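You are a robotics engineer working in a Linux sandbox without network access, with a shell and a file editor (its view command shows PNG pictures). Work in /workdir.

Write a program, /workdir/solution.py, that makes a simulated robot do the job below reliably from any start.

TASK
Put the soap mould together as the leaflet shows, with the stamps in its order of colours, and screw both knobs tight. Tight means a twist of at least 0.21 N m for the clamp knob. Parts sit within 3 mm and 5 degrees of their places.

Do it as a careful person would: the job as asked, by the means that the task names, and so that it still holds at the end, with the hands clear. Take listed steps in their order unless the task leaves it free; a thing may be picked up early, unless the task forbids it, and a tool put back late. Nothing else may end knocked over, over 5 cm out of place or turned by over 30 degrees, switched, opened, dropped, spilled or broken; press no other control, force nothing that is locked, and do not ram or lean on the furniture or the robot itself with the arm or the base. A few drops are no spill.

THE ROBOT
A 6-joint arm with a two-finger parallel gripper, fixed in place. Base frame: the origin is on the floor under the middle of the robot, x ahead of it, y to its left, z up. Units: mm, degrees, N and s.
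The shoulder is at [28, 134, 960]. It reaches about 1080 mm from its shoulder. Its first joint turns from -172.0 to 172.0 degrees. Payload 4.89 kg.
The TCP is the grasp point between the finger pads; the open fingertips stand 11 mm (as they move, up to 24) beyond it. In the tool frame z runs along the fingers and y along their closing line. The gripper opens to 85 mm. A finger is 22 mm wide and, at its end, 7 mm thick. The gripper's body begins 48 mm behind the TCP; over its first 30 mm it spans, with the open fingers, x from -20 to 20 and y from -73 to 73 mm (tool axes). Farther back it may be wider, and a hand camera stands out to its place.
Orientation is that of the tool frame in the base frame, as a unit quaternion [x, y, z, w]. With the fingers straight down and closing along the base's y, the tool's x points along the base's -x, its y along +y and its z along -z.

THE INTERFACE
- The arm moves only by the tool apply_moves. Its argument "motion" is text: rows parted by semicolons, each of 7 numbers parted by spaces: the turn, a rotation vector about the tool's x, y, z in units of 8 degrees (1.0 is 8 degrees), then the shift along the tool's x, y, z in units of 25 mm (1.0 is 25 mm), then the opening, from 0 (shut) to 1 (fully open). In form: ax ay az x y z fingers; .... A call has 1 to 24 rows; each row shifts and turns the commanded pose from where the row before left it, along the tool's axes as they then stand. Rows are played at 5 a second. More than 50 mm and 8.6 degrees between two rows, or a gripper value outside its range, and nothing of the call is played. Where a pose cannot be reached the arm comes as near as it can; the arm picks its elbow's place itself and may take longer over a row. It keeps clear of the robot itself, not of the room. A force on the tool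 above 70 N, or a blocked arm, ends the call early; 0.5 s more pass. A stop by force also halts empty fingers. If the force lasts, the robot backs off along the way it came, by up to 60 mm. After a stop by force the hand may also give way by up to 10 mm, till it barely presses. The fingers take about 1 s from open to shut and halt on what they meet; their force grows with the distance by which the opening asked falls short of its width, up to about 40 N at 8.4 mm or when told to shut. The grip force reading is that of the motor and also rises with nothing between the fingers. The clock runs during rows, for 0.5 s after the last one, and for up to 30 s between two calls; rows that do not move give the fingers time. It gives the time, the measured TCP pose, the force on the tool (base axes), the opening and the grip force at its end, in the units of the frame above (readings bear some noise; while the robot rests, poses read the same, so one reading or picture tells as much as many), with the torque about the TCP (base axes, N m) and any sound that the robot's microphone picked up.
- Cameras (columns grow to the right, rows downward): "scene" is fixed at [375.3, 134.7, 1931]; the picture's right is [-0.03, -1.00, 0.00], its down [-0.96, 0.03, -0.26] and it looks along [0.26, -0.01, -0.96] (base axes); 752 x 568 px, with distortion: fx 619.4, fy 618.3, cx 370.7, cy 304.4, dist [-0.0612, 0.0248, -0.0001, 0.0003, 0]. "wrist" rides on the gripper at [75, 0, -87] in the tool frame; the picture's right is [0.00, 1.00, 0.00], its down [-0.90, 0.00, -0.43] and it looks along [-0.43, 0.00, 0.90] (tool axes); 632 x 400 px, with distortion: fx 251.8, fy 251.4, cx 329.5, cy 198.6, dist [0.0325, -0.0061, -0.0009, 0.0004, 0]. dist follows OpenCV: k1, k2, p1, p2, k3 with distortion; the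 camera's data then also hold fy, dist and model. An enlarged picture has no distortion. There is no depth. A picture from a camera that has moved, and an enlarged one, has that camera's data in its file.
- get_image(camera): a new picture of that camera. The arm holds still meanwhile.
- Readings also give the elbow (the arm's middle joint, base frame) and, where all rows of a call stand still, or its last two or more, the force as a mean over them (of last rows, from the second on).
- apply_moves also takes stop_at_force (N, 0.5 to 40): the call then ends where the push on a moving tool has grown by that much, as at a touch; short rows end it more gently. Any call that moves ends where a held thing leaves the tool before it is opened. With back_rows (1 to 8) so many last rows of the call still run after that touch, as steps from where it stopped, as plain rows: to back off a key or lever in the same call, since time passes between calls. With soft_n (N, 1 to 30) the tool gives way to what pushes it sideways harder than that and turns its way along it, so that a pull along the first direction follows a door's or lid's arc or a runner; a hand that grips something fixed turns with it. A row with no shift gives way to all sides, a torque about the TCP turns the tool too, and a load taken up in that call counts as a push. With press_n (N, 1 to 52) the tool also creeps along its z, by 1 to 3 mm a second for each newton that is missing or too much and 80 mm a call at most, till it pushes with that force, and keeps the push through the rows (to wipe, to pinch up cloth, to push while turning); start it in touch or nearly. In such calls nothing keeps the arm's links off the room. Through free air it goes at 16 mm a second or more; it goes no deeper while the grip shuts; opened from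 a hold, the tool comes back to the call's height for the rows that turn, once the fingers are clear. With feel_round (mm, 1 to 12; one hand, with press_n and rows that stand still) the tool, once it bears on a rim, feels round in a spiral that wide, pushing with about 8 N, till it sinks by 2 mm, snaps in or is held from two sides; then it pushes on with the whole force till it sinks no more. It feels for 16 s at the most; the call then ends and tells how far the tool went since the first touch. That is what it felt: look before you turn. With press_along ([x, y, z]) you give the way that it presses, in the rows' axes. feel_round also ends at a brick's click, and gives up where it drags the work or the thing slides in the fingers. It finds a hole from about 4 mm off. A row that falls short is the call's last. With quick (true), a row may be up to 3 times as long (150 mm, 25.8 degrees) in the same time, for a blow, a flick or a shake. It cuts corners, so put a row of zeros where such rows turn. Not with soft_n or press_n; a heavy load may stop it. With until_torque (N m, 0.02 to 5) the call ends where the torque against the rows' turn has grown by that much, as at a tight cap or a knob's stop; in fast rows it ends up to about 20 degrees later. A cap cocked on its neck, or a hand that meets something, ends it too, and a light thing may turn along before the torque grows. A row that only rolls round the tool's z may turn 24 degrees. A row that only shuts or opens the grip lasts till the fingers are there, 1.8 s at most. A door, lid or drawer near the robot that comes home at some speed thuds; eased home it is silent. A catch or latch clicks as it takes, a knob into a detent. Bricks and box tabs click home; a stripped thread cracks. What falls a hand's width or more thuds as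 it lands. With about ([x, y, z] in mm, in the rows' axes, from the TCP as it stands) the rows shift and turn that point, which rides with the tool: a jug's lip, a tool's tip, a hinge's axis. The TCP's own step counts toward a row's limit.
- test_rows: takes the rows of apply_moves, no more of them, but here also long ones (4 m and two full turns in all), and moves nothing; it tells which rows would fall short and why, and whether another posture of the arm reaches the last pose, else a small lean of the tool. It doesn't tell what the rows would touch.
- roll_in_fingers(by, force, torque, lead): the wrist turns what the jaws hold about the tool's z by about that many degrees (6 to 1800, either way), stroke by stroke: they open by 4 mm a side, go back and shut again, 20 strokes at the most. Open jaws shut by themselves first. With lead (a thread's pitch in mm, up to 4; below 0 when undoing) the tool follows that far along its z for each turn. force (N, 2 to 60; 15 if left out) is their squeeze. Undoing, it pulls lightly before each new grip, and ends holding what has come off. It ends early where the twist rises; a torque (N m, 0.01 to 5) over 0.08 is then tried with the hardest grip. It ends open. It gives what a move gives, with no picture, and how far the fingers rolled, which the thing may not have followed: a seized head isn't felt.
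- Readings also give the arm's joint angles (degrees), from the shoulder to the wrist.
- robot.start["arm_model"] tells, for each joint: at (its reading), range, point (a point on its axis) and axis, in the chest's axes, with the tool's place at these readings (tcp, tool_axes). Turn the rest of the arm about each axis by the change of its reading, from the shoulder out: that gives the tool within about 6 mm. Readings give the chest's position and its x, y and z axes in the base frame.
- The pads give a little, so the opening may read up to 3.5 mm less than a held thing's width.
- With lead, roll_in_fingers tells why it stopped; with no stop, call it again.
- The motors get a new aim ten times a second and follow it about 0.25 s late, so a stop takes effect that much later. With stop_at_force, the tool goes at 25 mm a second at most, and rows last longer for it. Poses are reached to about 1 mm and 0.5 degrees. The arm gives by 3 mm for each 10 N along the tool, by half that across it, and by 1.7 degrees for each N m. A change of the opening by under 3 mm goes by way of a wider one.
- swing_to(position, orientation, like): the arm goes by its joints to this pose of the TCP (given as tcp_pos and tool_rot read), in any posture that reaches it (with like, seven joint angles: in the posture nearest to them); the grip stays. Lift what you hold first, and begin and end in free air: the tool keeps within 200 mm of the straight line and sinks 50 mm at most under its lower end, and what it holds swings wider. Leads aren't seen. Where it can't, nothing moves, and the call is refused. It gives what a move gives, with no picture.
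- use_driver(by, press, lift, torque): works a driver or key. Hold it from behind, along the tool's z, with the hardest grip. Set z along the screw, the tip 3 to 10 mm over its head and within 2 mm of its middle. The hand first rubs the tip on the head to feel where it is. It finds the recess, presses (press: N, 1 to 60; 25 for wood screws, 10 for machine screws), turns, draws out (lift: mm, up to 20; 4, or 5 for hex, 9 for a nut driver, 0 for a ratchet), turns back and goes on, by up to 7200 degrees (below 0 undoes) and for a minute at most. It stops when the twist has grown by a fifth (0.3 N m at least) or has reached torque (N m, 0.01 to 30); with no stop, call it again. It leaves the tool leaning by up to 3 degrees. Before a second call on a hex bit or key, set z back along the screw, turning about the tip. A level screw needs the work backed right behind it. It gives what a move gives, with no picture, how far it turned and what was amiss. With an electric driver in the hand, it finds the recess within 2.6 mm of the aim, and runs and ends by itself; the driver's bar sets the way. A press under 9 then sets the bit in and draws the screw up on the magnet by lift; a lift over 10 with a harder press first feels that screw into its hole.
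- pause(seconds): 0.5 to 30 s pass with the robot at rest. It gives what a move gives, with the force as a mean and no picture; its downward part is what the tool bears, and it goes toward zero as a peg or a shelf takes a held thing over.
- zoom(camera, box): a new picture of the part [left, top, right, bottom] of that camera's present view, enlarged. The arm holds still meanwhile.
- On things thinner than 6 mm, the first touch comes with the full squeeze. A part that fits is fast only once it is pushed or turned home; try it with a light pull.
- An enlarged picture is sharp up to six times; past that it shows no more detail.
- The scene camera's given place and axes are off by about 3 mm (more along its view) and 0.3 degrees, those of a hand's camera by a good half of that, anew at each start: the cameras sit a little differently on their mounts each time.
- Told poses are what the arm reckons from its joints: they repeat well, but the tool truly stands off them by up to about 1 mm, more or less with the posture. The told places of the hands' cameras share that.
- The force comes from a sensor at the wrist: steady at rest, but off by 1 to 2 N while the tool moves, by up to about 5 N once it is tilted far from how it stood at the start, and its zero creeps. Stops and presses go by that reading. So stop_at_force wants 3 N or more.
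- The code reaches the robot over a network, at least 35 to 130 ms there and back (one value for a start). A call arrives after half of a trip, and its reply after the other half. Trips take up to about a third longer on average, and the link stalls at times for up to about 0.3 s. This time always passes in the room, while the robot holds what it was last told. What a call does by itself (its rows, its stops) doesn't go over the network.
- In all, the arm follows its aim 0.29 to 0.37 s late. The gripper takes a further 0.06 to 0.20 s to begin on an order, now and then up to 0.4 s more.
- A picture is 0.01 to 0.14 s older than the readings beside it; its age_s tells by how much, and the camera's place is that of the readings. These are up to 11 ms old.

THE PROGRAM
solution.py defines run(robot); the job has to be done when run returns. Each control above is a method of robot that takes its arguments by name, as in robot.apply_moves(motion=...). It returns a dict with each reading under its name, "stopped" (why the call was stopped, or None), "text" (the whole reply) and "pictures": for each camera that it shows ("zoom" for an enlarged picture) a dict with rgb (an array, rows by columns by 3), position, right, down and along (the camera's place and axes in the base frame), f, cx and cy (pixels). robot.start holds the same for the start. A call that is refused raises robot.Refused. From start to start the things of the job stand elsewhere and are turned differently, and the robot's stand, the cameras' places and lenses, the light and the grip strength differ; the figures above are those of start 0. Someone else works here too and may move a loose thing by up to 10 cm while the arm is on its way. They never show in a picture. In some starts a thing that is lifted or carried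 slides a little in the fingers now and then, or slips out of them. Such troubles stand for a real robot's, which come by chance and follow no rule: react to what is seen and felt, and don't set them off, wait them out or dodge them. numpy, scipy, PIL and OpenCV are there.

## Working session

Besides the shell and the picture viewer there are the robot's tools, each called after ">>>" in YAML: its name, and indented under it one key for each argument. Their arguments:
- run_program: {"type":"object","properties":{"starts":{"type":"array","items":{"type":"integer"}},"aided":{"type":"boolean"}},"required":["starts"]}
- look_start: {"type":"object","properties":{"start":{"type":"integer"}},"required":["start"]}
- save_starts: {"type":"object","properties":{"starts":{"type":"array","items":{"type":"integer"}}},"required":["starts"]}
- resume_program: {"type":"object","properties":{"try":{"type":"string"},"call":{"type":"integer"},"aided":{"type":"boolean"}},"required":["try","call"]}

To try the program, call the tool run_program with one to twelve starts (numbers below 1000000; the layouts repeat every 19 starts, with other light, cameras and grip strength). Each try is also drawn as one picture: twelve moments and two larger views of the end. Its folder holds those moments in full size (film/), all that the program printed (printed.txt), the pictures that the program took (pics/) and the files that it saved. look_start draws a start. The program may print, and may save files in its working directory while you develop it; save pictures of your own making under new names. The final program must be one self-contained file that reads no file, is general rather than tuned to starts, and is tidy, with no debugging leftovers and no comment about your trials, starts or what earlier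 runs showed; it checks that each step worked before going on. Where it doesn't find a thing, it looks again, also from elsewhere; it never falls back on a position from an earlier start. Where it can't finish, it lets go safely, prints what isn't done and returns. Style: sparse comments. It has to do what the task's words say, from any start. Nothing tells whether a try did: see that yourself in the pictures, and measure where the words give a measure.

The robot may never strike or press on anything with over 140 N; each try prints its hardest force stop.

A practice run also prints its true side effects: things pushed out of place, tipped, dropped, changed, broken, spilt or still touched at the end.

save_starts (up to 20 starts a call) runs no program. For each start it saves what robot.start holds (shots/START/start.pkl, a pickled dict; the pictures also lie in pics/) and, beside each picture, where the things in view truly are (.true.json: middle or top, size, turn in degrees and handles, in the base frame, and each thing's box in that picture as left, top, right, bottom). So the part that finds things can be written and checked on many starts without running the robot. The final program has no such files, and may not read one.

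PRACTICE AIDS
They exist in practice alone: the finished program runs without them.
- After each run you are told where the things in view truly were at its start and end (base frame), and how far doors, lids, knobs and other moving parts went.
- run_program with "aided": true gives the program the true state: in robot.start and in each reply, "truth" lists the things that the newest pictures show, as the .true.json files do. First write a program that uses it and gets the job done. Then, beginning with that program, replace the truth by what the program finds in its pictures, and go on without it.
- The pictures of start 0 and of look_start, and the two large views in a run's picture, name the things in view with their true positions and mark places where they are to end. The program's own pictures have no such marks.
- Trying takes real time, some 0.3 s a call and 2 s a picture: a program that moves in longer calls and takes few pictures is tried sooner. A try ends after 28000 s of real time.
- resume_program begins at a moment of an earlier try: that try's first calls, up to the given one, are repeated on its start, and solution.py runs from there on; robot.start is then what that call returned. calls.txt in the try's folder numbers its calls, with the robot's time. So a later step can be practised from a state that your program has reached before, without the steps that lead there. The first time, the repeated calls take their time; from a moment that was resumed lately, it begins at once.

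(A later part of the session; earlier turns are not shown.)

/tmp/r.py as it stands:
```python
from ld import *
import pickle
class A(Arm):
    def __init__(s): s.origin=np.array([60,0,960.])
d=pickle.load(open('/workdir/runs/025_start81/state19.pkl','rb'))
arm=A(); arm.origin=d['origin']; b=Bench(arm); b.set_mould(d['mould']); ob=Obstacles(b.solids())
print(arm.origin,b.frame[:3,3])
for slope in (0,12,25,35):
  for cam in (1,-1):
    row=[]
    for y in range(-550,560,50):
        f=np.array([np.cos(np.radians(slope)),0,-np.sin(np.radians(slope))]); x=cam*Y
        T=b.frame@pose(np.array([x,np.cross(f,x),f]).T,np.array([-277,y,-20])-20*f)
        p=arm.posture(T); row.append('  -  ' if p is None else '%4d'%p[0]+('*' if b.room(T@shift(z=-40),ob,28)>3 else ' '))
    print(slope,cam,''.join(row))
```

>>> run_program:
  starts: [81,100,79,98,119,117]

```text
start 81: the program ran to its end; ended at 346 s after 240 calls; force stops 0; side effects: none; picture: runs/029_start81/film.png
truly, at the start (base frame, mm): mould side middle [452.0, 220.0, 746.0], turned -90.0 degrees; mould end middle [655.0, 390.0, 769.0], turned 0.0 degrees; clamp bar middle [715.0, -175.0, 759.0], turned -90.0 degrees; mould side middle [515.0, 175.0, 771.0], turned -90.0 degrees; mould end middle [682.0, 681.0, 745.0], turned 29.0 degrees; clamp bar middle [715.0, -241.0, 759.0], turned -90.0 degrees; long divider middle [655.0, 477.0, 769.0], turned 0.0 degrees; short divider middle [655.0, 516.0, 769.0], turned 0.0 degrees; short divider middle [655.0, 555.0, 769.0], turned 0.0 degrees; short divider middle [655.0, 594.0, 769.0], turned 0.0 degrees; flower stamp middle [656.0, -332.0, 746.0], turned -71.0 degrees; star stamp middle [586.0, 45.0, 755.0], turned 174.0 degrees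; ring stamp middle [730.0, -375.0, 746.0], turned -26.0 degrees; pearl stamp middle [584.0, 125.0, 755.0], turned -105.0 degrees; ring stamp middle [958.0, -65.0, 746.0], turned 42.0 degrees; pearl stamp middle [457.0, -2.0, 746.0], turned 52.0 degrees
truly, at the end (base frame, mm): mould side middle [452.0, 220.0, 746.0], turned -90.0 degrees; mould end middle [655.0, 390.0, 769.0], turned 0.0 degrees; clamp bar middle [715.0, -175.0, 759.0], turned -90.0 degrees; mould side middle [793.0, 176.0, 784.0], turned 90.0 degrees; mould end middle [682.0, 681.0, 745.0], turned 29.0 degrees; clamp bar middle [715.0, -241.0, 759.0], turned -90.0 degrees; long divider middle [655.0, 477.0, 769.0], turned 0.0 degrees; short divider middle [655.0, 516.0, 769.0], turned 0.0 degrees; short divider middle [655.0, 555.0, 769.0], turned 0.0 degrees; short divider middle [655.0, 594.0, 769.0], turned 0.0 degrees; flower stamp middle [656.0, -332.0, 746.0], turned -71.0 degrees; star stamp middle [586.0, 45.0, 755.0], turned 174.0 degrees; ring stamp middle [730.0, -375.0, 746.0], turned -26.0 degrees; pearl stamp middle [584.0, 125.0, 755.0], turned -105.0 degrees; ring stamp middle [958.0, -65.0, 746.0], turned 42.0 degrees; flower stamp middle [615.0, -43.0, 755.0], turned -90.0 degrees
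the move ended early: out of reach; trying again
the move ended early: out of reach; trying again
the move ended early: out of reach; trying again
the move ended early: out of reach; trying again
the move ended early: out of reach; trying again
the move ended early: out of reach; trying again
the move ended early: out of reach; trying again
the move ended early: out of reach; trying again
the move ended early: out of reach; trying again
there is no clear way for the hand; trying again
there is no clear way for the hand; trying again
there is no clear way for the hand; trying again
the move ended early: out of reach; trying again
there is no clear way for the hand; trying again
there is no clear way for the hand; trying again
the move ended early: out of reach; trying again
there is no clear way for the hand; trying again
there is no clear way for the hand; trying again
Stopped: the mould side could not be fitted.
Stopped: there is no clear way for the hand.
Not done: mould side, mould end, mould end, long divider, short divider.

start 100: the program ran to its end; ended at 310 s after 207 calls; force stops 0; side effects: none; picture: runs/029_start100/film.png
truly, at the start (base frame, mm): mould side middle [452.0, 220.0, 746.0], turned -90.0 degrees; mould end middle [655.0, 390.0, 769.0], turned 0.0 degrees; clamp bar middle [715.0, -175.0, 759.0], turned -90.0 degrees; mould side middle [515.0, 175.0, 771.0], turned -90.0 degrees; mould end middle [682.0, 681.0, 745.0], turned 29.0 degrees; clamp bar middle [715.0, -241.0, 759.0], turned -90.0 degrees; long divider middle [655.0, 477.0, 769.0], turned 0.0 degrees; short divider middle [655.0, 516.0, 769.0], turned 0.0 degrees; short divider middle [655.0, 555.0, 769.0], turned 0.0 degrees; short divider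 middle [655.0, 594.0, 769.0], turned 0.0 degrees; flower stamp middle [656.0, -332.0, 746.0], turned -71.0 degrees; star stamp middle [586.0, 45.0, 755.0], turned 174.0 degrees; ring stamp middle [730.0, -375.0, 746.0], turned -26.0 degrees; pearl stamp middle [584.0, 125.0, 755.0], turned -105.0 degrees; ring stamp middle [958.0, -65.0, 746.0], turned 42.0 degrees; pearl stamp middle [457.0, -2.0, 746.0], turned 52.0 degrees
truly, at the end (base frame, mm): mould side middle [452.0, 220.0, 746.0], turned -90.0 degrees; mould end middle [655.0, 390.0, 769.0], turned 0.0 degrees; clamp bar middle [715.0, -175.0, 759.0], turned -90.0 degrees; mould side middle [793.0, 176.0, 784.0], turned 90.0 degrees; mould end middle [682.0, 681.0, 745.0], turned 29.0 degrees; clamp bar middle [715.0, -241.0, 759.0], turned -90.0 degrees; long divider middle [655.0, 477.0, 769.0], turned 0.0 degrees; short divider middle [655.0, 516.0, 769.0], turned 0.0 degrees; short divider middle [655.0, 555.0, 769.0], turned 0.0 degrees; short divider middle [655.0, 594.0, 769.0], turned 0.0 degrees; star stamp middle [586.0, 45.0, 755.0], turned 174.0 degrees; ring stamp middle [730.0, -375.0, 746.0], turned -26.0 degrees; pearl stamp middle [584.0, 125.0, 755.0], turned -105.0 degrees; ring stamp middle [958.0, -65.0, 746.0], turned 42.0 degrees; pearl stamp middle [457.0, -2.0, 746.0], turned 52.0 degrees; flower stamp middle [615.0, -43.0, 755.0], turned -90.0 degrees
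the move ended early: out of reach; trying again
the move ended early: out of reach; trying again
the move ended early: out of reach; trying again
the move ended early: out of reach; trying again
the move ended early: out of reach; trying again
the move ended early: out of reach; trying again
the move ended early: out of reach; trying again
the move ended early: out of reach; trying again
the move ended early: out of reach; trying again
there is no clear way for the hand; trying again
there is no clear way for the hand; trying again
there is no clear way for the hand; trying again
there is no clear way for the hand; trying again
there is no clear way for the hand; trying again
there is no clear way for the hand; trying again
there is no clear way for the hand; trying again
there is no clear way for the hand; trying again
there is no clear way for the hand; trying again
Stopped: the mould side could not be fitted.
Stopped: there is no clear way for the hand.
Not done: mould side, mould end, mould end, long divider, short divider.

start 79: the program ran to its end; ended at 499 s after 387 calls; force stops 0; side effects: none; picture: runs/029_start79/film.png
truly, at the start (base frame, mm): mould side middle [617.0, 175.0, 771.0], turned -90.0 degrees; mould end middle [705.0, 390.0, 769.0], turned 0.0 degrees; clamp bar middle [902.0, -168.0, 755.0], turned -77.0 degrees; mould side middle [565.0, 175.0, 771.0], turned -90.0 degrees; mould end middle [717.0, 655.0, 745.0], turned 176.0 degrees; clamp bar middle [765.0, -241.0, 759.0], turned -90.0 degrees; long divider middle [705.0, 477.0, 769.0], turned 0.0 degrees; short divider middle [705.0, 516.0, 769.0], turned 0.0 degrees; short divider middle [705.0, 555.0, 769.0], turned 0.0 degrees; short divider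 middle [705.0, 594.0, 769.0], turned 0.0 degrees; flower stamp middle [771.0, -364.0, 746.0], turned -113.0 degrees; star stamp middle [593.0, -240.0, 755.0], turned -166.0 degrees; ring stamp middle [637.0, -354.0, 746.0], turned -149.0 degrees; pearl stamp middle [543.0, -109.0, 755.0], turned -8.0 degrees; ring stamp middle [507.0, 24.0, 746.0], turned -21.0 degrees; pearl stamp middle [516.0, 167.0, 752.0], turned -90.0 degrees
truly, at the end (base frame, mm): mould side middle [843.0, 175.0, 784.0], turned 90.0 degrees; mould end middle [765.0, 298.0, 787.0], turned -180.0 degrees; clamp bar middle [902.0, -168.0, 755.0], turned -77.0 degrees; mould side middle [687.0, 175.0, 784.0], turned -90.0 degrees; mould end middle [766.0, 52.0, 787.0], turned -180.0 degrees; clamp bar middle [765.0, -241.0, 759.0], turned -90.0 degrees; long divider middle [765.0, 175.0, 787.0], turned 90.0 degrees; short divider middle [765.0, 175.0, 787.0], turned 0.0 degrees; short divider middle [705.0, 555.0, 769.0], turned 0.0 degrees; short divider middle [705.0, 594.0, 769.0], turned 0.0 degrees; flower stamp middle [771.0, -364.0, 746.0], turned -113.0 degrees; star stamp middle [593.0, -240.0, 755.0], turned -166.0 degrees; ring stamp middle [637.0, -354.0, 746.0], turned -149.0 degrees; pearl stamp middle [543.0, -109.0, 755.0], turned -8.0 degrees; ring stamp middle [507.0, 24.0, 746.0], turned -21.0 degrees; pearl stamp middle [516.0, 167.0, 752.0], turned -90.0 degrees
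dropped on purpose; trying again
dropped on purpose; trying again
The mould is together and both knobs are tight.

start 98: the program ran to its end; ended at 628 s after 417 calls; force stops 0; side effects: none; picture: runs/029_start98/film.png
truly, at the start (base frame, mm): mould side middle [617.0, 175.0, 771.0], turned -90.0 degrees; mould end middle [705.0, 390.0, 769.0], turned 0.0 degrees; clamp bar middle [902.0, -168.0, 755.0], turned -77.0 degrees; mould side middle [565.0, 175.0, 771.0], turned -90.0 degrees; mould end middle [717.0, 655.0, 745.0], turned 176.0 degrees; clamp bar middle [765.0, -241.0, 759.0], turned -90.0 degrees; long divider middle [705.0, 477.0, 769.0], turned 0.0 degrees; short divider middle [705.0, 516.0, 769.0], turned 0.0 degrees; short divider middle [705.0, 555.0, 769.0], turned 0.0 degrees; short divider middle [705.0, 594.0, 769.0], turned 0.0 degrees; flower stamp middle [771.0, -364.0, 746.0], turned -113.0 degrees; star stamp middle [593.0, -240.0, 755.0], turned -166.0 degrees; ring stamp middle [637.0, -354.0, 746.0], turned -149.0 degrees; pearl stamp middle [543.0, -109.0, 755.0], turned -8.0 degrees; ring stamp middle [507.0, 24.0, 746.0], turned -21.0 degrees; pearl stamp middle [516.0, 167.0, 752.0], turned -90.0 degrees
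truly, at the end (base frame, mm): mould side middle [635.0, 175.0, 759.0], turned -90.0 degrees; mould end middle [705.0, 390.0, 769.0], turned 0.0 degrees; clamp bar middle [902.0, -168.0, 755.0], turned -77.0 degrees; mould side middle [843.0, 175.0, 784.0], turned 90.0 degrees; mould end middle [717.0, 655.0, 745.0], turned 176.0 degrees; clamp bar middle [765.0, -241.0, 759.0], turned -90.0 degrees; long divider middle [705.0, 477.0, 769.0], turned 0.0 degrees; short divider middle [705.0, 516.0, 769.0], turned 0.0 degrees; short divider middle [705.0, 555.0, 769.0], turned 0.0 degrees; short divider middle [705.0, 594.0, 769.0], turned 0.0 degrees; flower stamp middle [771.0, -364.0, 746.0], turned -113.0 degrees; star stamp middle [593.0, -240.0, 755.0], turned -166.0 degrees; ring stamp middle [637.0, -354.0, 746.0], turned -149.0 degrees; pearl stamp middle [543.0, -109.0, 755.0], turned -8.0 degrees; ring stamp middle [507.0, 24.0, 746.0], turned -21.0 degrees; pearl stamp middle [516.0, 167.0, 752.0], turned -90.0 degrees
the move ended early: stopped in row 8: the held thing left the tool; the commanded pose is now the measured one; trying again
there is no room to grip a mould side; trying again
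there is no room to grip a mould side; trying again
there is no room to grip a mould side; trying again
there is no room to grip a mould side; trying again
the fingers met something on their way in; trying again
there is no room to grip a mould side; trying again
the fingers met something on their way in; trying again
the fingers met something on their way in; trying again
the fingers met something on their way in; trying again
the fingers met something on their way in; trying again
the fingers met something on their way in; trying again
the fingers met something on their way in; trying again
the fingers met something on their way in; trying again
the fingers met something on their way in; trying again
there is no room to grip a mould side; trying again
the fingers met something on their way in; trying again
the fingers met something on their way in; trying again
the fingers met something on their way in; trying again
Stopped: the mould side could not be fitted.
Not done: mould side, mould end, mould end, long divider, short divider.

start 119: the program ran to its end; ended at 319 s after 226 calls; force stops 0; side effects: none; picture: runs/029_start119/film.png
truly, at the start (base frame, mm): mould side middle [452.0, 220.0, 746.0], turned -90.0 degrees; mould end middle [655.0, 390.0, 769.0], turned 0.0 degrees; clamp bar middle [715.0, -175.0, 759.0], turned -90.0 degrees; mould side middle [515.0, 175.0, 771.0], turned -90.0 degrees; mould end middle [682.0, 681.0, 745.0], turned 29.0 degrees; clamp bar middle [715.0, -241.0, 759.0], turned -90.0 degrees; long divider middle [655.0, 477.0, 769.0], turned 0.0 degrees; short divider middle [655.0, 516.0, 769.0], turned 0.0 degrees; short divider middle [655.0, 555.0, 769.0], turned 0.0 degrees; short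 divider middle [655.0, 594.0, 769.0], turned 0.0 degrees; flower stamp middle [656.0, -332.0, 746.0], turned -71.0 degrees; star stamp middle [586.0, 45.0, 755.0], turned 174.0 degrees; ring stamp middle [730.0, -375.0, 746.0], turned -26.0 degrees; pearl stamp middle [584.0, 125.0, 755.0], turned -105.0 degrees; ring stamp middle [958.0, -65.0, 746.0], turned 42.0 degrees; pearl stamp middle [457.0, -2.0, 746.0], turned 52.0 degrees
truly, at the end (base frame, mm): mould side middle [452.0, 220.0, 746.0], turned -90.0 degrees; mould end middle [655.0, 390.0, 769.0], turned 0.0 degrees; clamp bar middle [715.0, -175.0, 759.0], turned -90.0 degrees; mould side middle [793.0, 176.0, 784.0], turned 90.0 degrees; mould end middle [682.0, 681.0, 745.0], turned 29.0 degrees; clamp bar middle [715.0, -241.0, 759.0], turned -90.0 degrees; long divider middle [655.0, 477.0, 769.0], turned 0.0 degrees; short divider middle [655.0, 516.0, 769.0], turned 0.0 degrees; short divider middle [655.0, 555.0, 769.0], turned 0.0 degrees; short divider middle [655.0, 594.0, 769.0], turned 0.0 degrees; flower stamp middle [656.0, -332.0, 746.0], turned -71.0 degrees; star stamp middle [586.0, 45.0, 755.0], turned 174.0 degrees; ring stamp middle [730.0, -375.0, 746.0], turned -26.0 degrees; pearl stamp middle [584.0, 125.0, 755.0], turned -105.0 degrees; ring stamp middle [958.0, -65.0, 746.0], turned 42.0 degrees; pearl stamp middle [457.0, -2.0, 746.0], turned 52.0 degrees
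the move ended early: out of reach; trying again
the move ended early: out of reach; trying again
the move ended early: out of reach; trying again
the move ended early: out of reach; trying again
the move ended early: out of reach; trying again
the move ended early: out of reach; trying again
the move ended early: out of reach; trying again
the move ended early: out of reach; trying again
the move ended early: out of reach; trying again
the move ended early: out of reach; trying again
there is no clear way for the hand; trying again
there is no clear way for the hand; trying again
there is no clear way for the hand; trying again
there is no clear way for the hand; trying again
there is no clear way for the hand; trying again
there is no clear way for the hand; trying again
there is no clear way for the hand; trying again
there is no clear way for the hand; trying again
Stopped: the mould side could not be fitted.
Stopped: there is no clear way for the hand.
Not done: mould side, mould end, mould end, long divider, short divider.

start 117: the program ran to its end; ended at 549 s after 399 calls; force stops 0; side effects: none; picture: runs/029_start117/film.png
truly, at the start (base frame, mm): mould side middle [617.0, 175.0, 771.0], turned -90.0 degrees; mould end middle [705.0, 390.0, 769.0], turned 0.0 degrees; clamp bar middle [902.0, -168.0, 755.0], turned -77.0 degrees; mould side middle [565.0, 175.0, 771.0], turned -90.0 degrees; mould end middle [717.0, 655.0, 745.0], turned 176.0 degrees; clamp bar middle [765.0, -241.0, 759.0], turned -90.0 degrees; long divider middle [705.0, 477.0, 769.0], turned 0.0 degrees; short divider middle [705.0, 516.0, 769.0], turned 0.0 degrees; short divider middle [705.0, 555.0, 769.0], turned 0.0 degrees; short divider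 middle [705.0, 594.0, 769.0], turned 0.0 degrees; flower stamp middle [771.0, -364.0, 746.0], turned -113.0 degrees; star stamp middle [593.0, -240.0, 755.0], turned -166.0 degrees; ring stamp middle [637.0, -354.0, 746.0], turned -149.0 degrees; pearl stamp middle [543.0, -109.0, 755.0], turned -8.0 degrees; ring stamp middle [507.0, 24.0, 746.0], turned -21.0 degrees; pearl stamp middle [516.0, 167.0, 752.0], turned -90.0 degrees
truly, at the end (base frame, mm): mould side middle [843.0, 175.0, 784.0], turned 90.0 degrees; mould end middle [765.0, 298.0, 787.0], turned 180.0 degrees; clamp bar middle [902.0, -168.0, 755.0], turned -78.0 degrees; mould side middle [687.0, 175.0, 784.0], turned -90.0 degrees; mould end middle [765.0, 52.0, 787.0], turned -180.0 degrees; clamp bar middle [765.0, -241.0, 759.0], turned -90.0 degrees; long divider middle [765.0, 175.0, 787.0], turned 90.0 degrees; short divider middle [717.0, 451.0, 763.0], turned 0.0 degrees; short divider middle [765.0, 175.0, 787.0], turned 0.0 degrees; short divider middle [705.0, 594.0, 769.0], turned 0.0 degrees; flower stamp middle [771.0, -364.0, 746.0], turned -113.0 degrees; star stamp middle [593.0, -240.0, 755.0], turned -166.0 degrees; ring stamp middle [637.0, -354.0, 746.0], turned -149.0 degrees; pearl stamp middle [543.0, -109.0, 755.0], turned -8.0 degrees; ring stamp middle [507.0, 24.0, 746.0], turned -21.0 degrees; pearl stamp middle [516.0, 167.0, 752.0], turned -90.0 degrees
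dropped on purpose; trying again
dropped on purpose; trying again
The mould is together and both knobs are tight.
```

```bash
cd /workdir && ls && wc -l src/*.py && ls runs | tail -20 && cat dev/r.py && cat dev/lg.sh
```

```text
dev
pics
py
runs
shots
solution.py
src
start0
v
  160 src/a_geometry.py
  181 src/b_kit.py
  145 src/c_arm.py
  249 src/d_vision.py
  131 src/e_bench.py
  310 src/f_find.py
  250 src/g_plan.py
  488 src/h_job.py
 1914 total
022_start74
022_start75
023_start75
024_start75
025_start100
025_start79
025_start81
025_start98
026_start81
027_start81
028_start100
028_start79
028_start81
028_start98
029_start100
029_start117
029_start119
029_start79
029_start81
029_start98
ONLY=[8,9,10,11,12,13]
DROPS={'long divider':[0.25],'short divider':[0.3]}
#!/bin/bash
# usage: lg.sh RUN [from-pattern] [to-pattern]
sed -n "/${2:-.}/,${3:+/$3/}${3:-$}p" /dev/null 2>/dev/null
f=$(ls -d /workdir/runs/$1* | head -1)/log.txt
awk -v a="${2:-.}" -v b="${3:-NEVERMATCH}" '$0~a{p=1} p&&$0~b{exit} p' $f | sed 's/{.stopped.: "stopped in row \([0-9]*\): the force on the tool changed[^}]*}/row\1/; s/  */ /g' | cut -c1-${W:-190}
```

```bash
cd /workdir && cat src/a_geometry.py src/b_kit.py src/c_arm.py
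```

```text
"""Assembles the soap mould from its leaflet. Units: mm, degrees, N; poses are 4 x 4 matrices."""
import functools
import itertools

import cv2
import numpy as np
from scipy import ndimage, optimize
from scipy.spatial.transform import Rotation

X, Y, Z = np.eye(3)


class Trouble(Exception):
    """A step went wrong in a way that a new look and a new try may mend."""


class Jam(Trouble):
    """A part was offered to its place and did not go in."""


# ---------------------------------------------------------------- poses

def unit(v):
    return v / (np.linalg.norm(v, axis=-1, keepdims=True) + 1e-12)


def pose(rotation, position):
    T = np.eye(4)
    T[:3, :3], T[:3, 3] = rotation, position
    return T


def shift(x=0.0, y=0.0, z=0.0):
    return pose(np.eye(3), (x, y, z))


def turn(axis, degrees):
    return pose(cv2.Rodrigues(np.radians(degrees) * np.asarray(axis, float))[0], 0)


def twist(step):
    """The pose of a shift and a rotation vector in degrees."""
    return shift(*step[:3]) @ turn(step[3:], 1)


def inv(T):
    return pose(T[:3, :3].T, -T[:3, :3].T @ T[:3, 3])


def carry(T, points):
    return np.asarray(points, float) @ T[:3, :3].T + T[:3, 3]


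def gap(A, B):
    """Shift and rotation vector from A to B, in A's axes."""
    D = inv(A) @ B
    return np.r_[D[:3, 3], Rotation.from_matrix(D[:3, :3]).as_rotvec(degrees=True)]


def apart(A, B):
    step = gap(A, B)
    return np.linalg.norm(step[:3]), np.linalg.norm(step[3:])


def angle(u, v):
    return np.degrees(np.arccos(np.clip(unit(u) @ unit(v), -1, 1)))


def bearing(v):
    return np.degrees(np.arctan2(v[1], v[0]))


def swing(u, v):
    """The shortest turn that takes direction u to v."""
    axis = np.cross(u, v)
    return turn(unit(axis) if np.linalg.norm(axis) > 1e-9 else X, angle(u, v))


def about(point, T):
    return shift(*point) @ T @ shift(*-np.asarray(point, float))


def raised(T, height):
    return shift(z=height) @ T


def downward(position, heading, pitch=0.0):
    """A tool pose with the fingers down and the camera's side toward the heading."""
    return shift(*position) @ turn(Z, heading) @ turn(X, 180) @ turn(Y, pitch)


class Solid:
    """A box, or a cylinder round its own z."""

    def __init__(self, T, half, disc=False):
        self.T, self.half, self.disc = T, np.asarray(half, float), disc

    def moved(self, T):
        return Solid(T @ self.T, self.half, self.disc)

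    def distance(self, points):
        local = np.abs((points - self.T[:3, 3]) @ self.T[:3, :3])
        if self.disc:
            over = np.stack([np.hypot(local[..., 0], local[..., 1]), local[..., 2]], -1) - self.half[1:]
        else:
            over = local - self.half
        return np.sqrt((np.maximum(over, 0) ** 2).sum(-1)) + np.minimum(over.max(-1), 0)

    def entry(self, start, end, grow=0.0):
        """The share of the way from start to end at which a line enters; over 1 if it does not."""
        local, way = (start - self.T[:3, 3]) @ self.T[:3, :3], (end - start) @ self.T[:3, :3] + 1e-9
        half = self.half * ((0.85, 0.85, 1) if self.disc else 1) + grow
        a, b = (-half - local) / way, (half - local) / way
        enter, leave = np.minimum(a, b).max(-1), np.maximum(a, b).min(-1)
        return np.where((enter < leave) & (leave > 0), enter, np.inf)

    def hides(self, eye, points, grow=0.0):
        return self.entry(eye, points, grow) < 1

    def skin(self, spacing):
        """Points all over the surface."""
        axes = [np.linspace(-h, h, int(np.ceil(2 * h / spacing)) + 1) for h in self.half]
        grid = np.stack(np.meshgrid(*axes, indexing="ij"), -1).reshape(-1, 3)
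        grid = grid[(np.abs(grid) >= self.half - 1e-6).any(1)]
        if self.disc:
            grid[:, :2] *= np.minimum(1, self.half[0] / (np.hypot(*grid[:, :2].T) + 1e-9))[:, None]
        return carry(self.T, grid)


def block(xs, ys, zs, disc=False):
    low, high = np.sort([xs, ys, zs], axis=1).T
    return Solid(shift(*(low + high) / 2), (high - low) / 2, disc)


class Obstacles:
    def __init__(self, solids):
        self.solids = solids
        self.poses, self.halves = np.array([s.T for s in solids]), np.array([s.half for s in solids])

    def room(self, points, radii=0.0):
        """The least distance to some balls, counted up to 30 mm."""
        middle = (points.min(0) + points.max(0)) / 2
        spread = (np.linalg.norm(points - middle, axis=1) + radii).max()
        local = np.einsum("ni,nij->nj", middle - self.poses[:, :3, 3], self.poses[:, :3, :3])
        bounds = np.linalg.norm(np.maximum(np.abs(local) - self.halves, 0), axis=1) - spread
        least = 30.0
        for index in np.argsort(bounds):
            if bounds[index] > least or least < -3:
                break
            least = min(least, (self.solids[index].distance(points) - radii).min())
        return least

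    def ground(self, points, depth=120.0):
        """The height of the first surface under each point."""
        middle, spread = points.mean(0), np.ptp(points, axis=0).max()
        shares = [solid.entry(points, points - depth * Z, -1.2)
                  for solid in self.solids if solid.distance(middle) < spread + depth]
        return points[:, 2] + 1.2 - depth * np.clip(np.min(shares + [np.ones(len(points))], axis=0), 0, 1)


# ---------------------------------------------------------------- the kit
# The mould's frame lies in the middle of the base's top face, x pointing away from the red mark.
# A part's frame lies in its middle, x along its length, z up as it is fitted, slots toward +y.

MAT, TABLE = -18.0, -27.0
MAT_X, MAT_Y = (-238.0, 118.0), (-449.0, 449.0)
TABLE_X, TABLE_Y = (-278.0, 575.0), (-660.0, 660.0)
WALL_TOP = 40.0
STUD_Y, STUD_TOP = 139.0, 68.5
RACK_X, RACK_HEIGHT = (-105, -15), 13.0
RACK_SLOTS = {215: 11, 259: 11, 302: 5, 341: 5, 380: 5, 419: 5}  # places along y and widths
BENCH_HEIGHT = 740.0
HUES = {"green": 125, "blue": 220, "yellow": 47, "pink": 348}
MATERIALS = {  # hue, saturation and value, with the leaflet's paper at 200
    "green": ((105, 155), (0.22, 1), (40, 999)), "blue": ((205, 235), (0.36, 1), (40, 999)),
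    "yellow": ((43, 62), (0.47, 1), (70, 999)), "pink": ((315, 359), (0.17, 0.55), (70, 999)),
    "brown": ((10, 29), (0.17, 0.62), (45, 190)), "wood": ((28, 45), (0.14, 0.55), (115, 999)),
    "white": ((0, 360), (0, 0.14), (150, 999)), "black": ((0, 360), (0, 0.5), (0, 72))}


def edge(a, b, normal_1, normal_2, spacing=4.0):
    """Rows of point, direction and the normals of the two faces that meet there."""
    a, b = np.asarray(a, float), np.asarray(b, float)
    length = np.linalg.norm(b - a)
    margin = min(1.5, 0.3 * length) / length
    share = np.linspace(margin, 1 - margin, max(3, int(length / spacing)))[:, None]
    return np.hstack([a + share * (b - a), np.tile(np.r_[unit(b - a), normal_1, normal_2], (len(share), 1))])


def ring(centre, radius, slopes=(90, 90), count=24, lobes=0.0):
    """A round edge between two faces whose normals rise by these slopes."""
    turns = np.arange(count) * 2 * np.pi / count

    def rim(t):
        return (radius - lobes * (1 + np.cos(8 * t)))[:, None] * np.c_[np.cos(t), np.sin(t), 0 * t]

    along = unit(rim(turns + 1e-3) - rim(turns - 1e-3))
    normals = [np.cos(slope) * np.cross(along, Z) + np.sin(slope) * Z for slope in np.radians(slopes)]
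    return np.hstack([centre + rim(turns), along, *normals])


def marking(xs, ys, spacing=4.0):
    corners = [(xs[i], ys[j], 0) for i, j in ((0, 0), (1, 0), (1, 1), (0, 1))]
    return [edge(a, b, Z, Z, spacing) for a, b in zip(corners, corners[1:] + corners[:1])]


def prism(outline, depth, axes=(X, Y, Z)):
    """The edges of a counter-clockwise outline drawn out along the third axis."""
    u, v, w = axes
    corners = [a * u + b * v for a, b in outline]
    lines = []
    for a, b, c in zip(corners, corners[1:] + corners[:1], corners[2:] + corners[:2]):
        normal, following = unit(np.cross(b - a, w)), unit(np.cross(c - b, w))
        for face in (w, -w):
            lines.append(edge(a + face * depth / 2, b + face * depth / 2, face, normal))
        if np.cross(normal, following) @ w > 0:
            lines.append(edge(b - w * depth / 2, b + w * depth / 2, normal, following))
    return lines


def slotted(length, width, slots, depth, flipped=False):
    """A rectangle with slots, given as (place, width), in its upper side."""
    outline = [(-length / 2, -width / 2), (length / 2, -width / 2), (length / 2, width / 2)]
    for place, size in sorted(slots, reverse=True):
        outline += [(place + size / 2, width / 2), (place + size / 2, width / 2 - depth),
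                    (place - size / 2, width / 2 - depth), (place - size / 2, width / 2)]
    outline.append((-length / 2, width / 2))
    return [(-a, -b) for a, b in outline] if flipped else outline


class Shape:
    def __init__(self, name, size, lines, material, twins=(), disc=False):
        self.name, self.size, self.material = name, np.array(size, float), material
        self.edges = np.vstack(lines)
        self.line = np.concatenate([[i] * len(rows) for i, rows in enumerate(lines)])
        self.twins = [np.eye(4)] + list(twins)  # turns that leave it the same
        self.disc, self.thin = disc, size[1] < 6
        self.solid = Solid(np.eye(4), self.size / 2, disc)

    def stray(self, A, B):
        """How far any corner moves from one pose to the other."""
        corners = self.solid.skin(400)
        return np.linalg.norm(carry(A, corners) - carry(B, corners), axis=1).max()


def wall(name, size, slots):
    lines = prism(slotted(size[0], size[1], slots, 4), size[2])
    return Shape(name, size, lines, "wood", [turn(Y, 180)])


def divider(name, length, places, from_below):
    outline = slotted(length, 40, [(place, 4.5) for place in places], 20, from_below)
    return Shape(name, (length, 4, 40), prism(outline, 4, (X, Z, -Y)), "white", [turn(Z, 180)])


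def clamp_bar():
    lines = prism(slotted(185.4, 19.5, [(0, 169.5)], 7.5, True), 36, (X, Z, -Y))
    lines += [ring(9.75 * Z, 4.85), ring(-2.25 * Z, 4.85, (-90, -90))]
    return Shape("clamp bar", (185.4, 36, 19.5), lines, "brown", [turn(Z, 180)])


def stamp(colour):
    lines = [ring(4.5 * Z, 17, (90, 0), 48), ring(-6 * Z, 17, (-90, 0), 48)]
    return Shape(colour + " stamp", (34, 34, 12), lines, colour, [turn(Z, a) for a in range(15, 360, 15)], True)


def knob():
    lines = [ring(9 * s * Z, radius, (90 * s, 90 * s)) for s in (1, -1) for radius in (6.05, 4.3)]
    lines += [ring(z * Z, radius, slopes, 64, 0.96) for z, radius, slopes in (
        (8.9, 14.6, (90, 45)), (7.3, 16, (45, 0)), (-4.7, 16, (0, -45)), (-6.3, 14.6, (-45, -90)))]
    return Shape("knob", (32, 32, 18), lines, "black", [turn(Z, a) for a in range(45, 360, 45)], True)


def mould_base():
    lines = marking((-97.9, 97.9), (-164.8, 164.8), 8) + marking((-97.9, -87.9), (-59.4, 59.4))[:3]
    for x in (-78, 78):
        lines += marking((x - 6.1, x + 6.1), (-155.6, 155.6), 8)
    lines += [ring((x, y, 6.45), 3, count=16) for x, y in PEGS]
    lines += [ring((0, y, STUD_TOP), 3, count=16) for y in (-STUD_Y, STUD_Y)]
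    base = Shape("base", (196, 330, 18), lines, "wood")
    base.solid = block((-98, 98), (-165, 165), (MAT, 0))
    return base


def leaflet_pose(x, y, yaw):
    """The leaflet standing with the middle of its foot at x, y; its own x runs to the right, its y up."""
    return shift(x, y, TABLE + 5) @ turn(Z, yaw - 90) @ turn(X, 60) @ shift(y=148.5)


PEGS = [(x, y) for x in (37, -37) for y in (90, 30, -30, -90)]  # in the leaflet's reading order
SIDE = wall("mould side", (309.4, 12, 45), [(-123, 10.5), (-60, 4.5), (0, 4.5), (60, 4.5), (123, 10.5)])
END = wall("mould end", (151, 10, 40), [(0, 4.5)])
LONG = divider("long divider", 243, (-60, 0, 60), False)
SHORT = divider("short divider", 151, (0,), True)
BOARDS = (SIDE, END, LONG, SHORT)
BAR, KNOB, BASE = clamp_bar(), knob(), mould_base()
STAMPS = {colour: stamp(colour) for colour in HUES}
LEAFLET = Shape("leaflet", (420, 297, 2), marking((-210, 210), (-148.5, 148.5), 10), "white")
LEAFLET_ROOM = block((-290, 290), (-150, 170), (-200, 35)).moved(leaflet_pose(150, 0, 0))  # where the leaflet may stand
KIT = {SIDE: 2, END: 2, LONG: 1, SHORT: 3, BAR: 2, KNOB: 2, **{shape: 2 for shape in STAMPS.values()}}


class Place:
    """Where a part belongs, and how far above that it meets its peg, slot or stud.

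    A board goes in corner first: tipping holds its roll and pitch and how far short of the slot's corner it starts.
    """

    def __init__(self, shape, T, mouth, tipping=None):
        self.shape, self.T, self.mouth, self.tipping = shape, T, mouth, tipping


def places(order):
    """The leaflet's steps, given its order of colours."""
    return ([Place(STAMPS[colour], shift(x, y, 6), 6.5) for colour, (x, y) in zip(order, PEGS)]
            + [Place(SIDE, shift(78 * s, 0, 17.5) @ turn(Z, 90 * s), 5, (8, 1, 1.8, 1.8)) for s in (1, -1)]
            + [Place(END, shift(0, 123 * s, 20) @ turn(Z, 90 + 90 * s), 40, (8, 2, 1.5, 1.8)) for s in (1, -1)]
            + [Place(LONG, shift(0, 0, 20) @ turn(Z, 90), 40, (10, 1.3, 1.5, 1.6))]
            + [Place(SHORT, shift(0, y, 20), 40, (10, 2, 1.5, 1.6)) for y in (0, 60, -60)]
            + [Place(BAR, shift(0, STUD_Y * s, 42.25), STUD_TOP - 40) for s in (1, -1)]
            + [Place(KNOB, shift(0, STUD_Y * s, 61), STUD_TOP - 52) for s in (1, -1)])


def surroundings():
    """The table and the walls round it."""
    return ([block(TABLE_X, TABLE_Y, (TABLE - 60, TABLE)), block((TABLE_X[1] + 10, 800), (-800, 800), (-800, 1500))]
            + [block((-1500, 800), (sign * 672, sign * 900), (-800, 1500)) for sign in (-1, 1)])


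def fixtures():
    """The mat, the base and the rack, in the mould's frame."""
    solids = [block(MAT_X, MAT_Y, (TABLE - 5, MAT)), BASE.solid]
    for sign in (-1, 1):
        solids.append(block((-4, 4), (sign * STUD_Y - 4, sign * STUD_Y + 4), (0, STUD_TOP), True))
        solids += [block((x * 74, x * 111), (sign * 140, sign * 178), (MAT, MAT + 10)) for x in (-1, 1)]
    solids += [block((x - 3.5, x + 3.5), (y - 3.5, y + 3.5), (0, 6.5), True) for x, y in PEGS]
    for x, (y, slot), s in itertools.product(RACK_X, RACK_SLOTS.items(), (-1, 1)):
        solids.append(block((x - 8, x + 8), (y + s * slot / 2, y + s * (slot / 2 + 7)), (MAT, MAT + RACK_HEIGHT)))
    return solids


# ---------------------------------------------------------------- the arm

FULL_OPEN = 85.0
ROLL_LIMIT = 167.0
CAMERA_PITCH = 25.5
CAMERA = shift(75, 0, -87) @ turn(Y, -CAMERA_PITCH) @ turn(Z, 90)


def tip_length(opening):
    """How far the fingertips stand beyond the TCP."""
    return np.sqrt(57.5 ** 2 - (opening / 2 - 5.7) ** 2) - 33


def finger_solids(opening):
    tip, inner = tip_length(opening), opening / 2
    solids = [block((-20, 20), (-38, 38), (-100, -54))]
    for s in (-1, 1):
        solids += [block((-11, 11), (s * inner, s * (inner + 7.5)), (tip - 18, tip)),
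                   block((-11, 11), (s * inner, s * (inner + 14)), (tip - 37, tip - 18)),
                   block((-16, 16), (s * inner, s * (inner + 32)), (tip - 55, tip - 37)),
                   block((-20, 20), (s * 8, s * max(inner + 33, 54)), (-64, tip - 55)),
                   block((-14, 14), (s * 30, s * 75), (-96, -56))]
    return solids


@functools.lru_cache(None)
def hand_balls(opening):
    """The fingers and the rest of the hand, each as points and radii in the tool's frame."""
    solids = finger_solids(opening)
    fingers = np.vstack([solid.skin(5) for solid in solids if solid.half[0] < 12])
    links = np.vstack([solid.skin(12) for solid in solids if solid.half[0] >= 12])
    balls = np.array([(0, 0, -105, 45), (0, 0, -140, 45), (0, 0, -175, 45), (81, 0, -100, 26), (55, 0, -118, 17),
                      (-48, 0, -95, 24), (-48, 0, -118, 24)], float)
    return (fingers, 0.0), (links, 2.0), (balls[:, :3], balls[:, 3])


class Arm:
    UPPER, FORE, OFFSET, WRIST, TOOL = 425.0, 392.0, 134.0, 100.0, 242.0

    def __init__(self, robot):
        self.robot = robot
        self.origin = np.add(robot.start["chest position"], robot.start["arm_model"]["point"][0])
        self.opening = FULL_OPEN
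        self.read(robot.start)
        self.aim = self.T

    def read(self, reply):
        self.reply = reply
        self.T = pose(Rotation.from_quat(reply["tool_rot"]).as_matrix(), reply["tcp_pos"])
        self.force = np.array(reply.get("mean force", reply["contact_force"]))
        self.width = reply["gripper_width"]
        return reply

    def posture(self, T):
        """The last joint's angle and the links as balls, or None if T is out of reach."""
        z = T[:3, 2]
        wrist = T[:3, 3] - self.TOOL * z
        offset = wrist - self.origin
        if np.hypot(*offset[:2]) < 260:
            return None
        pan = np.arctan2(offset[1], offset[0]) - np.arcsin(self.OFFSET / np.hypot(*offset[:2]))
        ahead, left = np.array([np.cos(pan), np.sin(pan), 0]), np.array([-np.sin(pan), np.cos(pan), 0])
        if abs(z @ left) > 0.9:
            return None
        outward = unit(np.cross(z, left))
        knuckle = wrist - self.WRIST * outward
        span = knuckle - self.OFFSET * left - self.origin
        length = np.linalg.norm(span)
        if not 190 < length < self.UPPER + self.FORE - 8:
            return None
        lift = np.arctan2(span @ ahead, span[2]) - np.arccos(
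            (self.UPPER ** 2 + length ** 2 - self.FORE ** 2) / (2 * self.UPPER * length))
        elbow = self.origin + self.UPPER * (np.sin(lift) * ahead + np.cos(lift) * Z)
        roll = np.degrees(np.arctan2(z @ np.cross(-outward, T[:3, 0]), -outward @ T[:3, 0]))
        links = [(wrist + 60 * z, wrist - 30 * z, 3, 48), (wrist, knuckle - 30 * outward, 3, 48),
                 (knuckle, self.origin + span - 30 * left, 4, 50), (self.origin + span, elbow, 8, 48),
                 (elbow - 20 * left, elbow + 160 * left, 3, 68)]
        return (roll, np.vstack([np.linspace(a, b, n) for a, b, n, _ in links]),
                np.concatenate([[r] * n for _, _, n, r in links]))

    def reaches(self, T):
        found = self.posture(T)
        return found is not None and abs(found[0]) < ROLL_LIMIT

    def between(self, A, B, stride=45.0, sweep=8.0):
        """Poses from A to B in a straight line, the wrist rolling the way that its joint allows."""
        tilt = swing(A[:3, 2], B[:3, 2])
        lean = gap(np.eye(4), tilt)[3:]
        roll = gap(pose((tilt @ A)[:3, :3], 0), pose(B[:3, :3], 0))[5]
        ends = self.posture(A), self.posture(B)
        if None not in ends:
            travel = ends[1][0] - ends[0][0]
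            pan = bearing(B[:3, 3] - self.origin) - bearing(A[:3, 3] - self.origin)
            roll += 360 * round((travel - pan - roll) / 360)
        count = max(np.linalg.norm(B[:3, 3] - A[:3, 3]) / stride, (abs(roll) + np.linalg.norm(lean)) / sweep, 1)
        return [pose((turn(lean, s) @ A @ turn(Z, s * roll))[:3, :3], A[:3, 3] + s * (B[:3, 3] - A[:3, 3]))
                for s in np.linspace(0, 1, int(np.ceil(count)) + 1)[1:]]

    def play(self, poses, **options):
        """Moves through the poses, one row each. True if nothing ended the move early."""
        for first in range(0, len(poses), 24):
            rows = []
            for T in poses[first:first + 24]:
                step = gap(self.aim, T)
                rows.append(" ".join("%.5f" % v for v in (*step[3:] / 8, *step[:3] / 25, self.opening / FULL_OPEN)))
                self.aim = T
            reply = self.read(self.robot.apply_moves(motion="; ".join(rows), **options))
            if reply["stopped"] or "out of reach" in reply["text"]:
                self.aim = self.T
                return False
        return True

    def move(self, *stops, stride=45.0, rest=0, **options):
        poses, last = [], self.aim
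        for T in stops:
            if max(apart(last, T)) > 0.01:
                poses += poses[-1:] + self.between(last, T, stride)
            last = T
        return self.play((poses or [last]) + [last] * rest, **options)

    def travel(self, *stops, rest=0):
        """A move through free air; the reckoned aim is trimmed by the readings before and after it."""
        self.aim = self.aim @ twist(0.7 * gap(self.aim, self.T))
        return self.move(*stops, rest=rest)

    def settle(self, T, within=0.25):
        """Brings the tool as near to T as it will come. Each try starts higher, as small steps are ignored."""
        self.travel(T, rest=1)
        for _ in range(3):
            error = gap(self.T, T)
            if np.hypot(*error[:2]) < within and abs(error[2]) < 1 and np.abs(error[3:]).max() < 0.2:
                break
            self.aim = self.T
            self.play([raised(T, 3), raised(T, 1.5), T, T])

    def set_fingers(self, opening):
        self.opening = float(np.clip(opening, 0, FULL_OPEN))
        self.play([self.aim])

    def still(self):
        """The force at rest."""
        self.play([self.aim] * 2)
        return self.force
```

```bash
cd /workdir && cat src/e_bench.py
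```

```text
# ---------------------------------------------------------------- the bench and the ways across it

class Part:
    def __init__(self, shape, T):
        self.shape, self.T = shape, T
        self.fitted, self.tight, self.failures = False, False, 0
        self.missed = []  # tool poses in which it could not be taken

    @property
    def solid(self):
        return self.shape.solid.moved(self.T)


def floor_at(point):
    """The height of what lies under a point of the mould's frame."""
    if abs(point[0]) < BASE.size[0] / 2 and abs(point[1]) < BASE.size[1] / 2:
        return 0.0
    return MAT if MAT_X[0] < point[0] < MAT_X[1] and MAT_Y[0] < point[1] < MAT_Y[1] else TABLE


class Bench:
    """What is known to stand within reach."""

    def __init__(self, arm):
        self.arm = arm
        self.mould = self.frame = self.table = self.leaflet = self.held = self.hold = None
        self.fixed = [block((300, 1400), (-900, 1100), (0, BENCH_HEIGHT + 100))]
        self.parts, self.gone = [], []

    def set_mould(self, T):
        """Until parts are listed, the table's place is told by the mould's."""
        self.mould = T
        self.frame = shift(*T[:3, 3]) @ turn(Z, bearing(T[:3, 0]))
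        self.table = self.table if self.parts else self.frame
        table, *walls = (solid.moved(self.table) for solid in surroundings())
        self.fixed = [table] + [solid.moved(self.frame) for solid in fixtures()] + walls
        self.fixed.append(self.leaflet or LEAFLET_ROOM.moved(self.frame))

    def set_leaflet(self, T):
        self.fixed[-1] = self.leaflet = block((-214, 214), (-155, 152), (-130, 3)).moved(T)

    def local(self, points):
        return carry(inv(self.frame), points)

    def missing(self, shape):
        return KIT[shape] - sum(part.shape is shape for part in self.parts)

    def fitted(self, shape):
        return any(part.shape is shape and part.fitted for part in self.parts)

    def forget(self, part):
        self.parts.remove(part)
        self.gone.append(part)

    def solids(self, *without):
        return self.fixed + [part.solid for part in self.parts if part not in without and part is not self.held]

    def room(self, T, obstacles, opening, load=None):
        """How much room the hand, its load and the arm have with the tool at T."""
        posture = self.arm.posture(T)
        if posture is None or abs(posture[0]) > ROLL_LIMIT:
            return -np.inf
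        groups = hand_balls(round(opening)) + ((load,) if load else ())
        least = 30.0
        for points, radii in groups:
            least = min(least, obstacles.room(carry(T, points), radii))
            if least < -3:
                return least
        return min(least, obstacles.room(posture[1], posture[2] + 12))

    def route(self, goal):
        """The corners of the lowest clear way from the tool's place to the goal, if there is one."""
        arm, obstacles = self.arm, Obstacles(self.solids())
        opening = max(arm.width, arm.opening)
        load = loose_load = None
        if self.held:
            points = carry(self.hold, self.held.shape.solid.skin(6))
            load, loose_load = (points, 0.0), (points, 0.12 * np.linalg.norm(points, axis=1))

        def clear(A, B, margin):
            return all(self.room(T, obstacles, opening, loose_load if margin > 8 else load) > margin
                       for T in arm.between(A, B, 14))

        start = arm.aim
        tight = [min(self.room(T, obstacles, opening, load), 8) - 1.5 for T in (start, goal)]
        low = max(start[2, 3], goal[2, 3])
        if min(tight) > 6 and clear(start, goal, 20):
            return [goal]
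        for pull, detour in ((0, False), (0.7, False), (0, True), (0.7, True)):
            for lift in (0, 12, 25, 40, 60, 85, 120, 170, 230):
                corners = []
                for T in (start, goal):
                    rise = low + lift - T[2, 3]
                    corners.append(shift(*(rise * Z + pull * rise * unit((arm.origin - T[:3, 3]) * (1, 1, 0)))) @ T)
                if detour:
                    corners.insert(1, downward((550, 180, low + lift), 190))
                if (all(clear(A, B, 11) for A, B in zip(corners, corners[1:]))
                        and clear(start, corners[0], tight[0]) and clear(corners[-1], goal, tight[1])):
                    return corners + [goal]
        return None

    def go(self, goal, rest=1):
        arm, corners = self.arm, self.route(goal)
        if not corners and self.room(arm.T, Obstacles(self.solids()), arm.width) < 12:
            inward = unit((arm.origin - arm.T[:3, 3]) * (1, 1, 0)) * (not arm.reaches(raised(arm.T, 40)))
            arm.move(shift(*40 * (Z + inward)) @ arm.T, stride=10, stop_at_force=15, rest=1)
            corners = self.route(goal)
        if not corners:
            raise Trouble("there is no clear way for the hand")
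        if not arm.travel(*corners, rest=rest):
            raise Trouble("the move ended early: %s" % (arm.reply["stopped"] or "out of reach"))

    def vantage(self, target, distance, lean, around=0.0, above=12.0):
        """A clear tool pose from which the camera sees the target at this distance and lean from upright.

        around is the side that it looks from, 0 being the robot's; above is the sight line's angle to the fingers.
        """
        obstacles = Obstacles(self.solids())
        toward = bearing(self.arm.origin - target) % 360
        wanted = (turn(Z, toward + around) @ turn(Y, lean))[:3, 2]
        spare = (turn(Z, toward) @ turn(Y, 55))[:3, 2]
        for share, stretch, heading in itertools.product(np.linspace(0, 1, 11), (1, 1.25), (0, -35, 35)):
            away = unit(wanted + share * (spare - wanted))
            T = downward((0, 0, 0), toward + heading)
            T = swing((T @ turn(Y, -above))[:3, 2], -away) @ T
            T = shift(*(target + stretch * distance * away - carry(T, CAMERA[:3, 3]))) @ T
            if self.room(T, obstacles, self.arm.opening) > 18:
                return T
        raise Trouble("there is no clear place to look from")
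```

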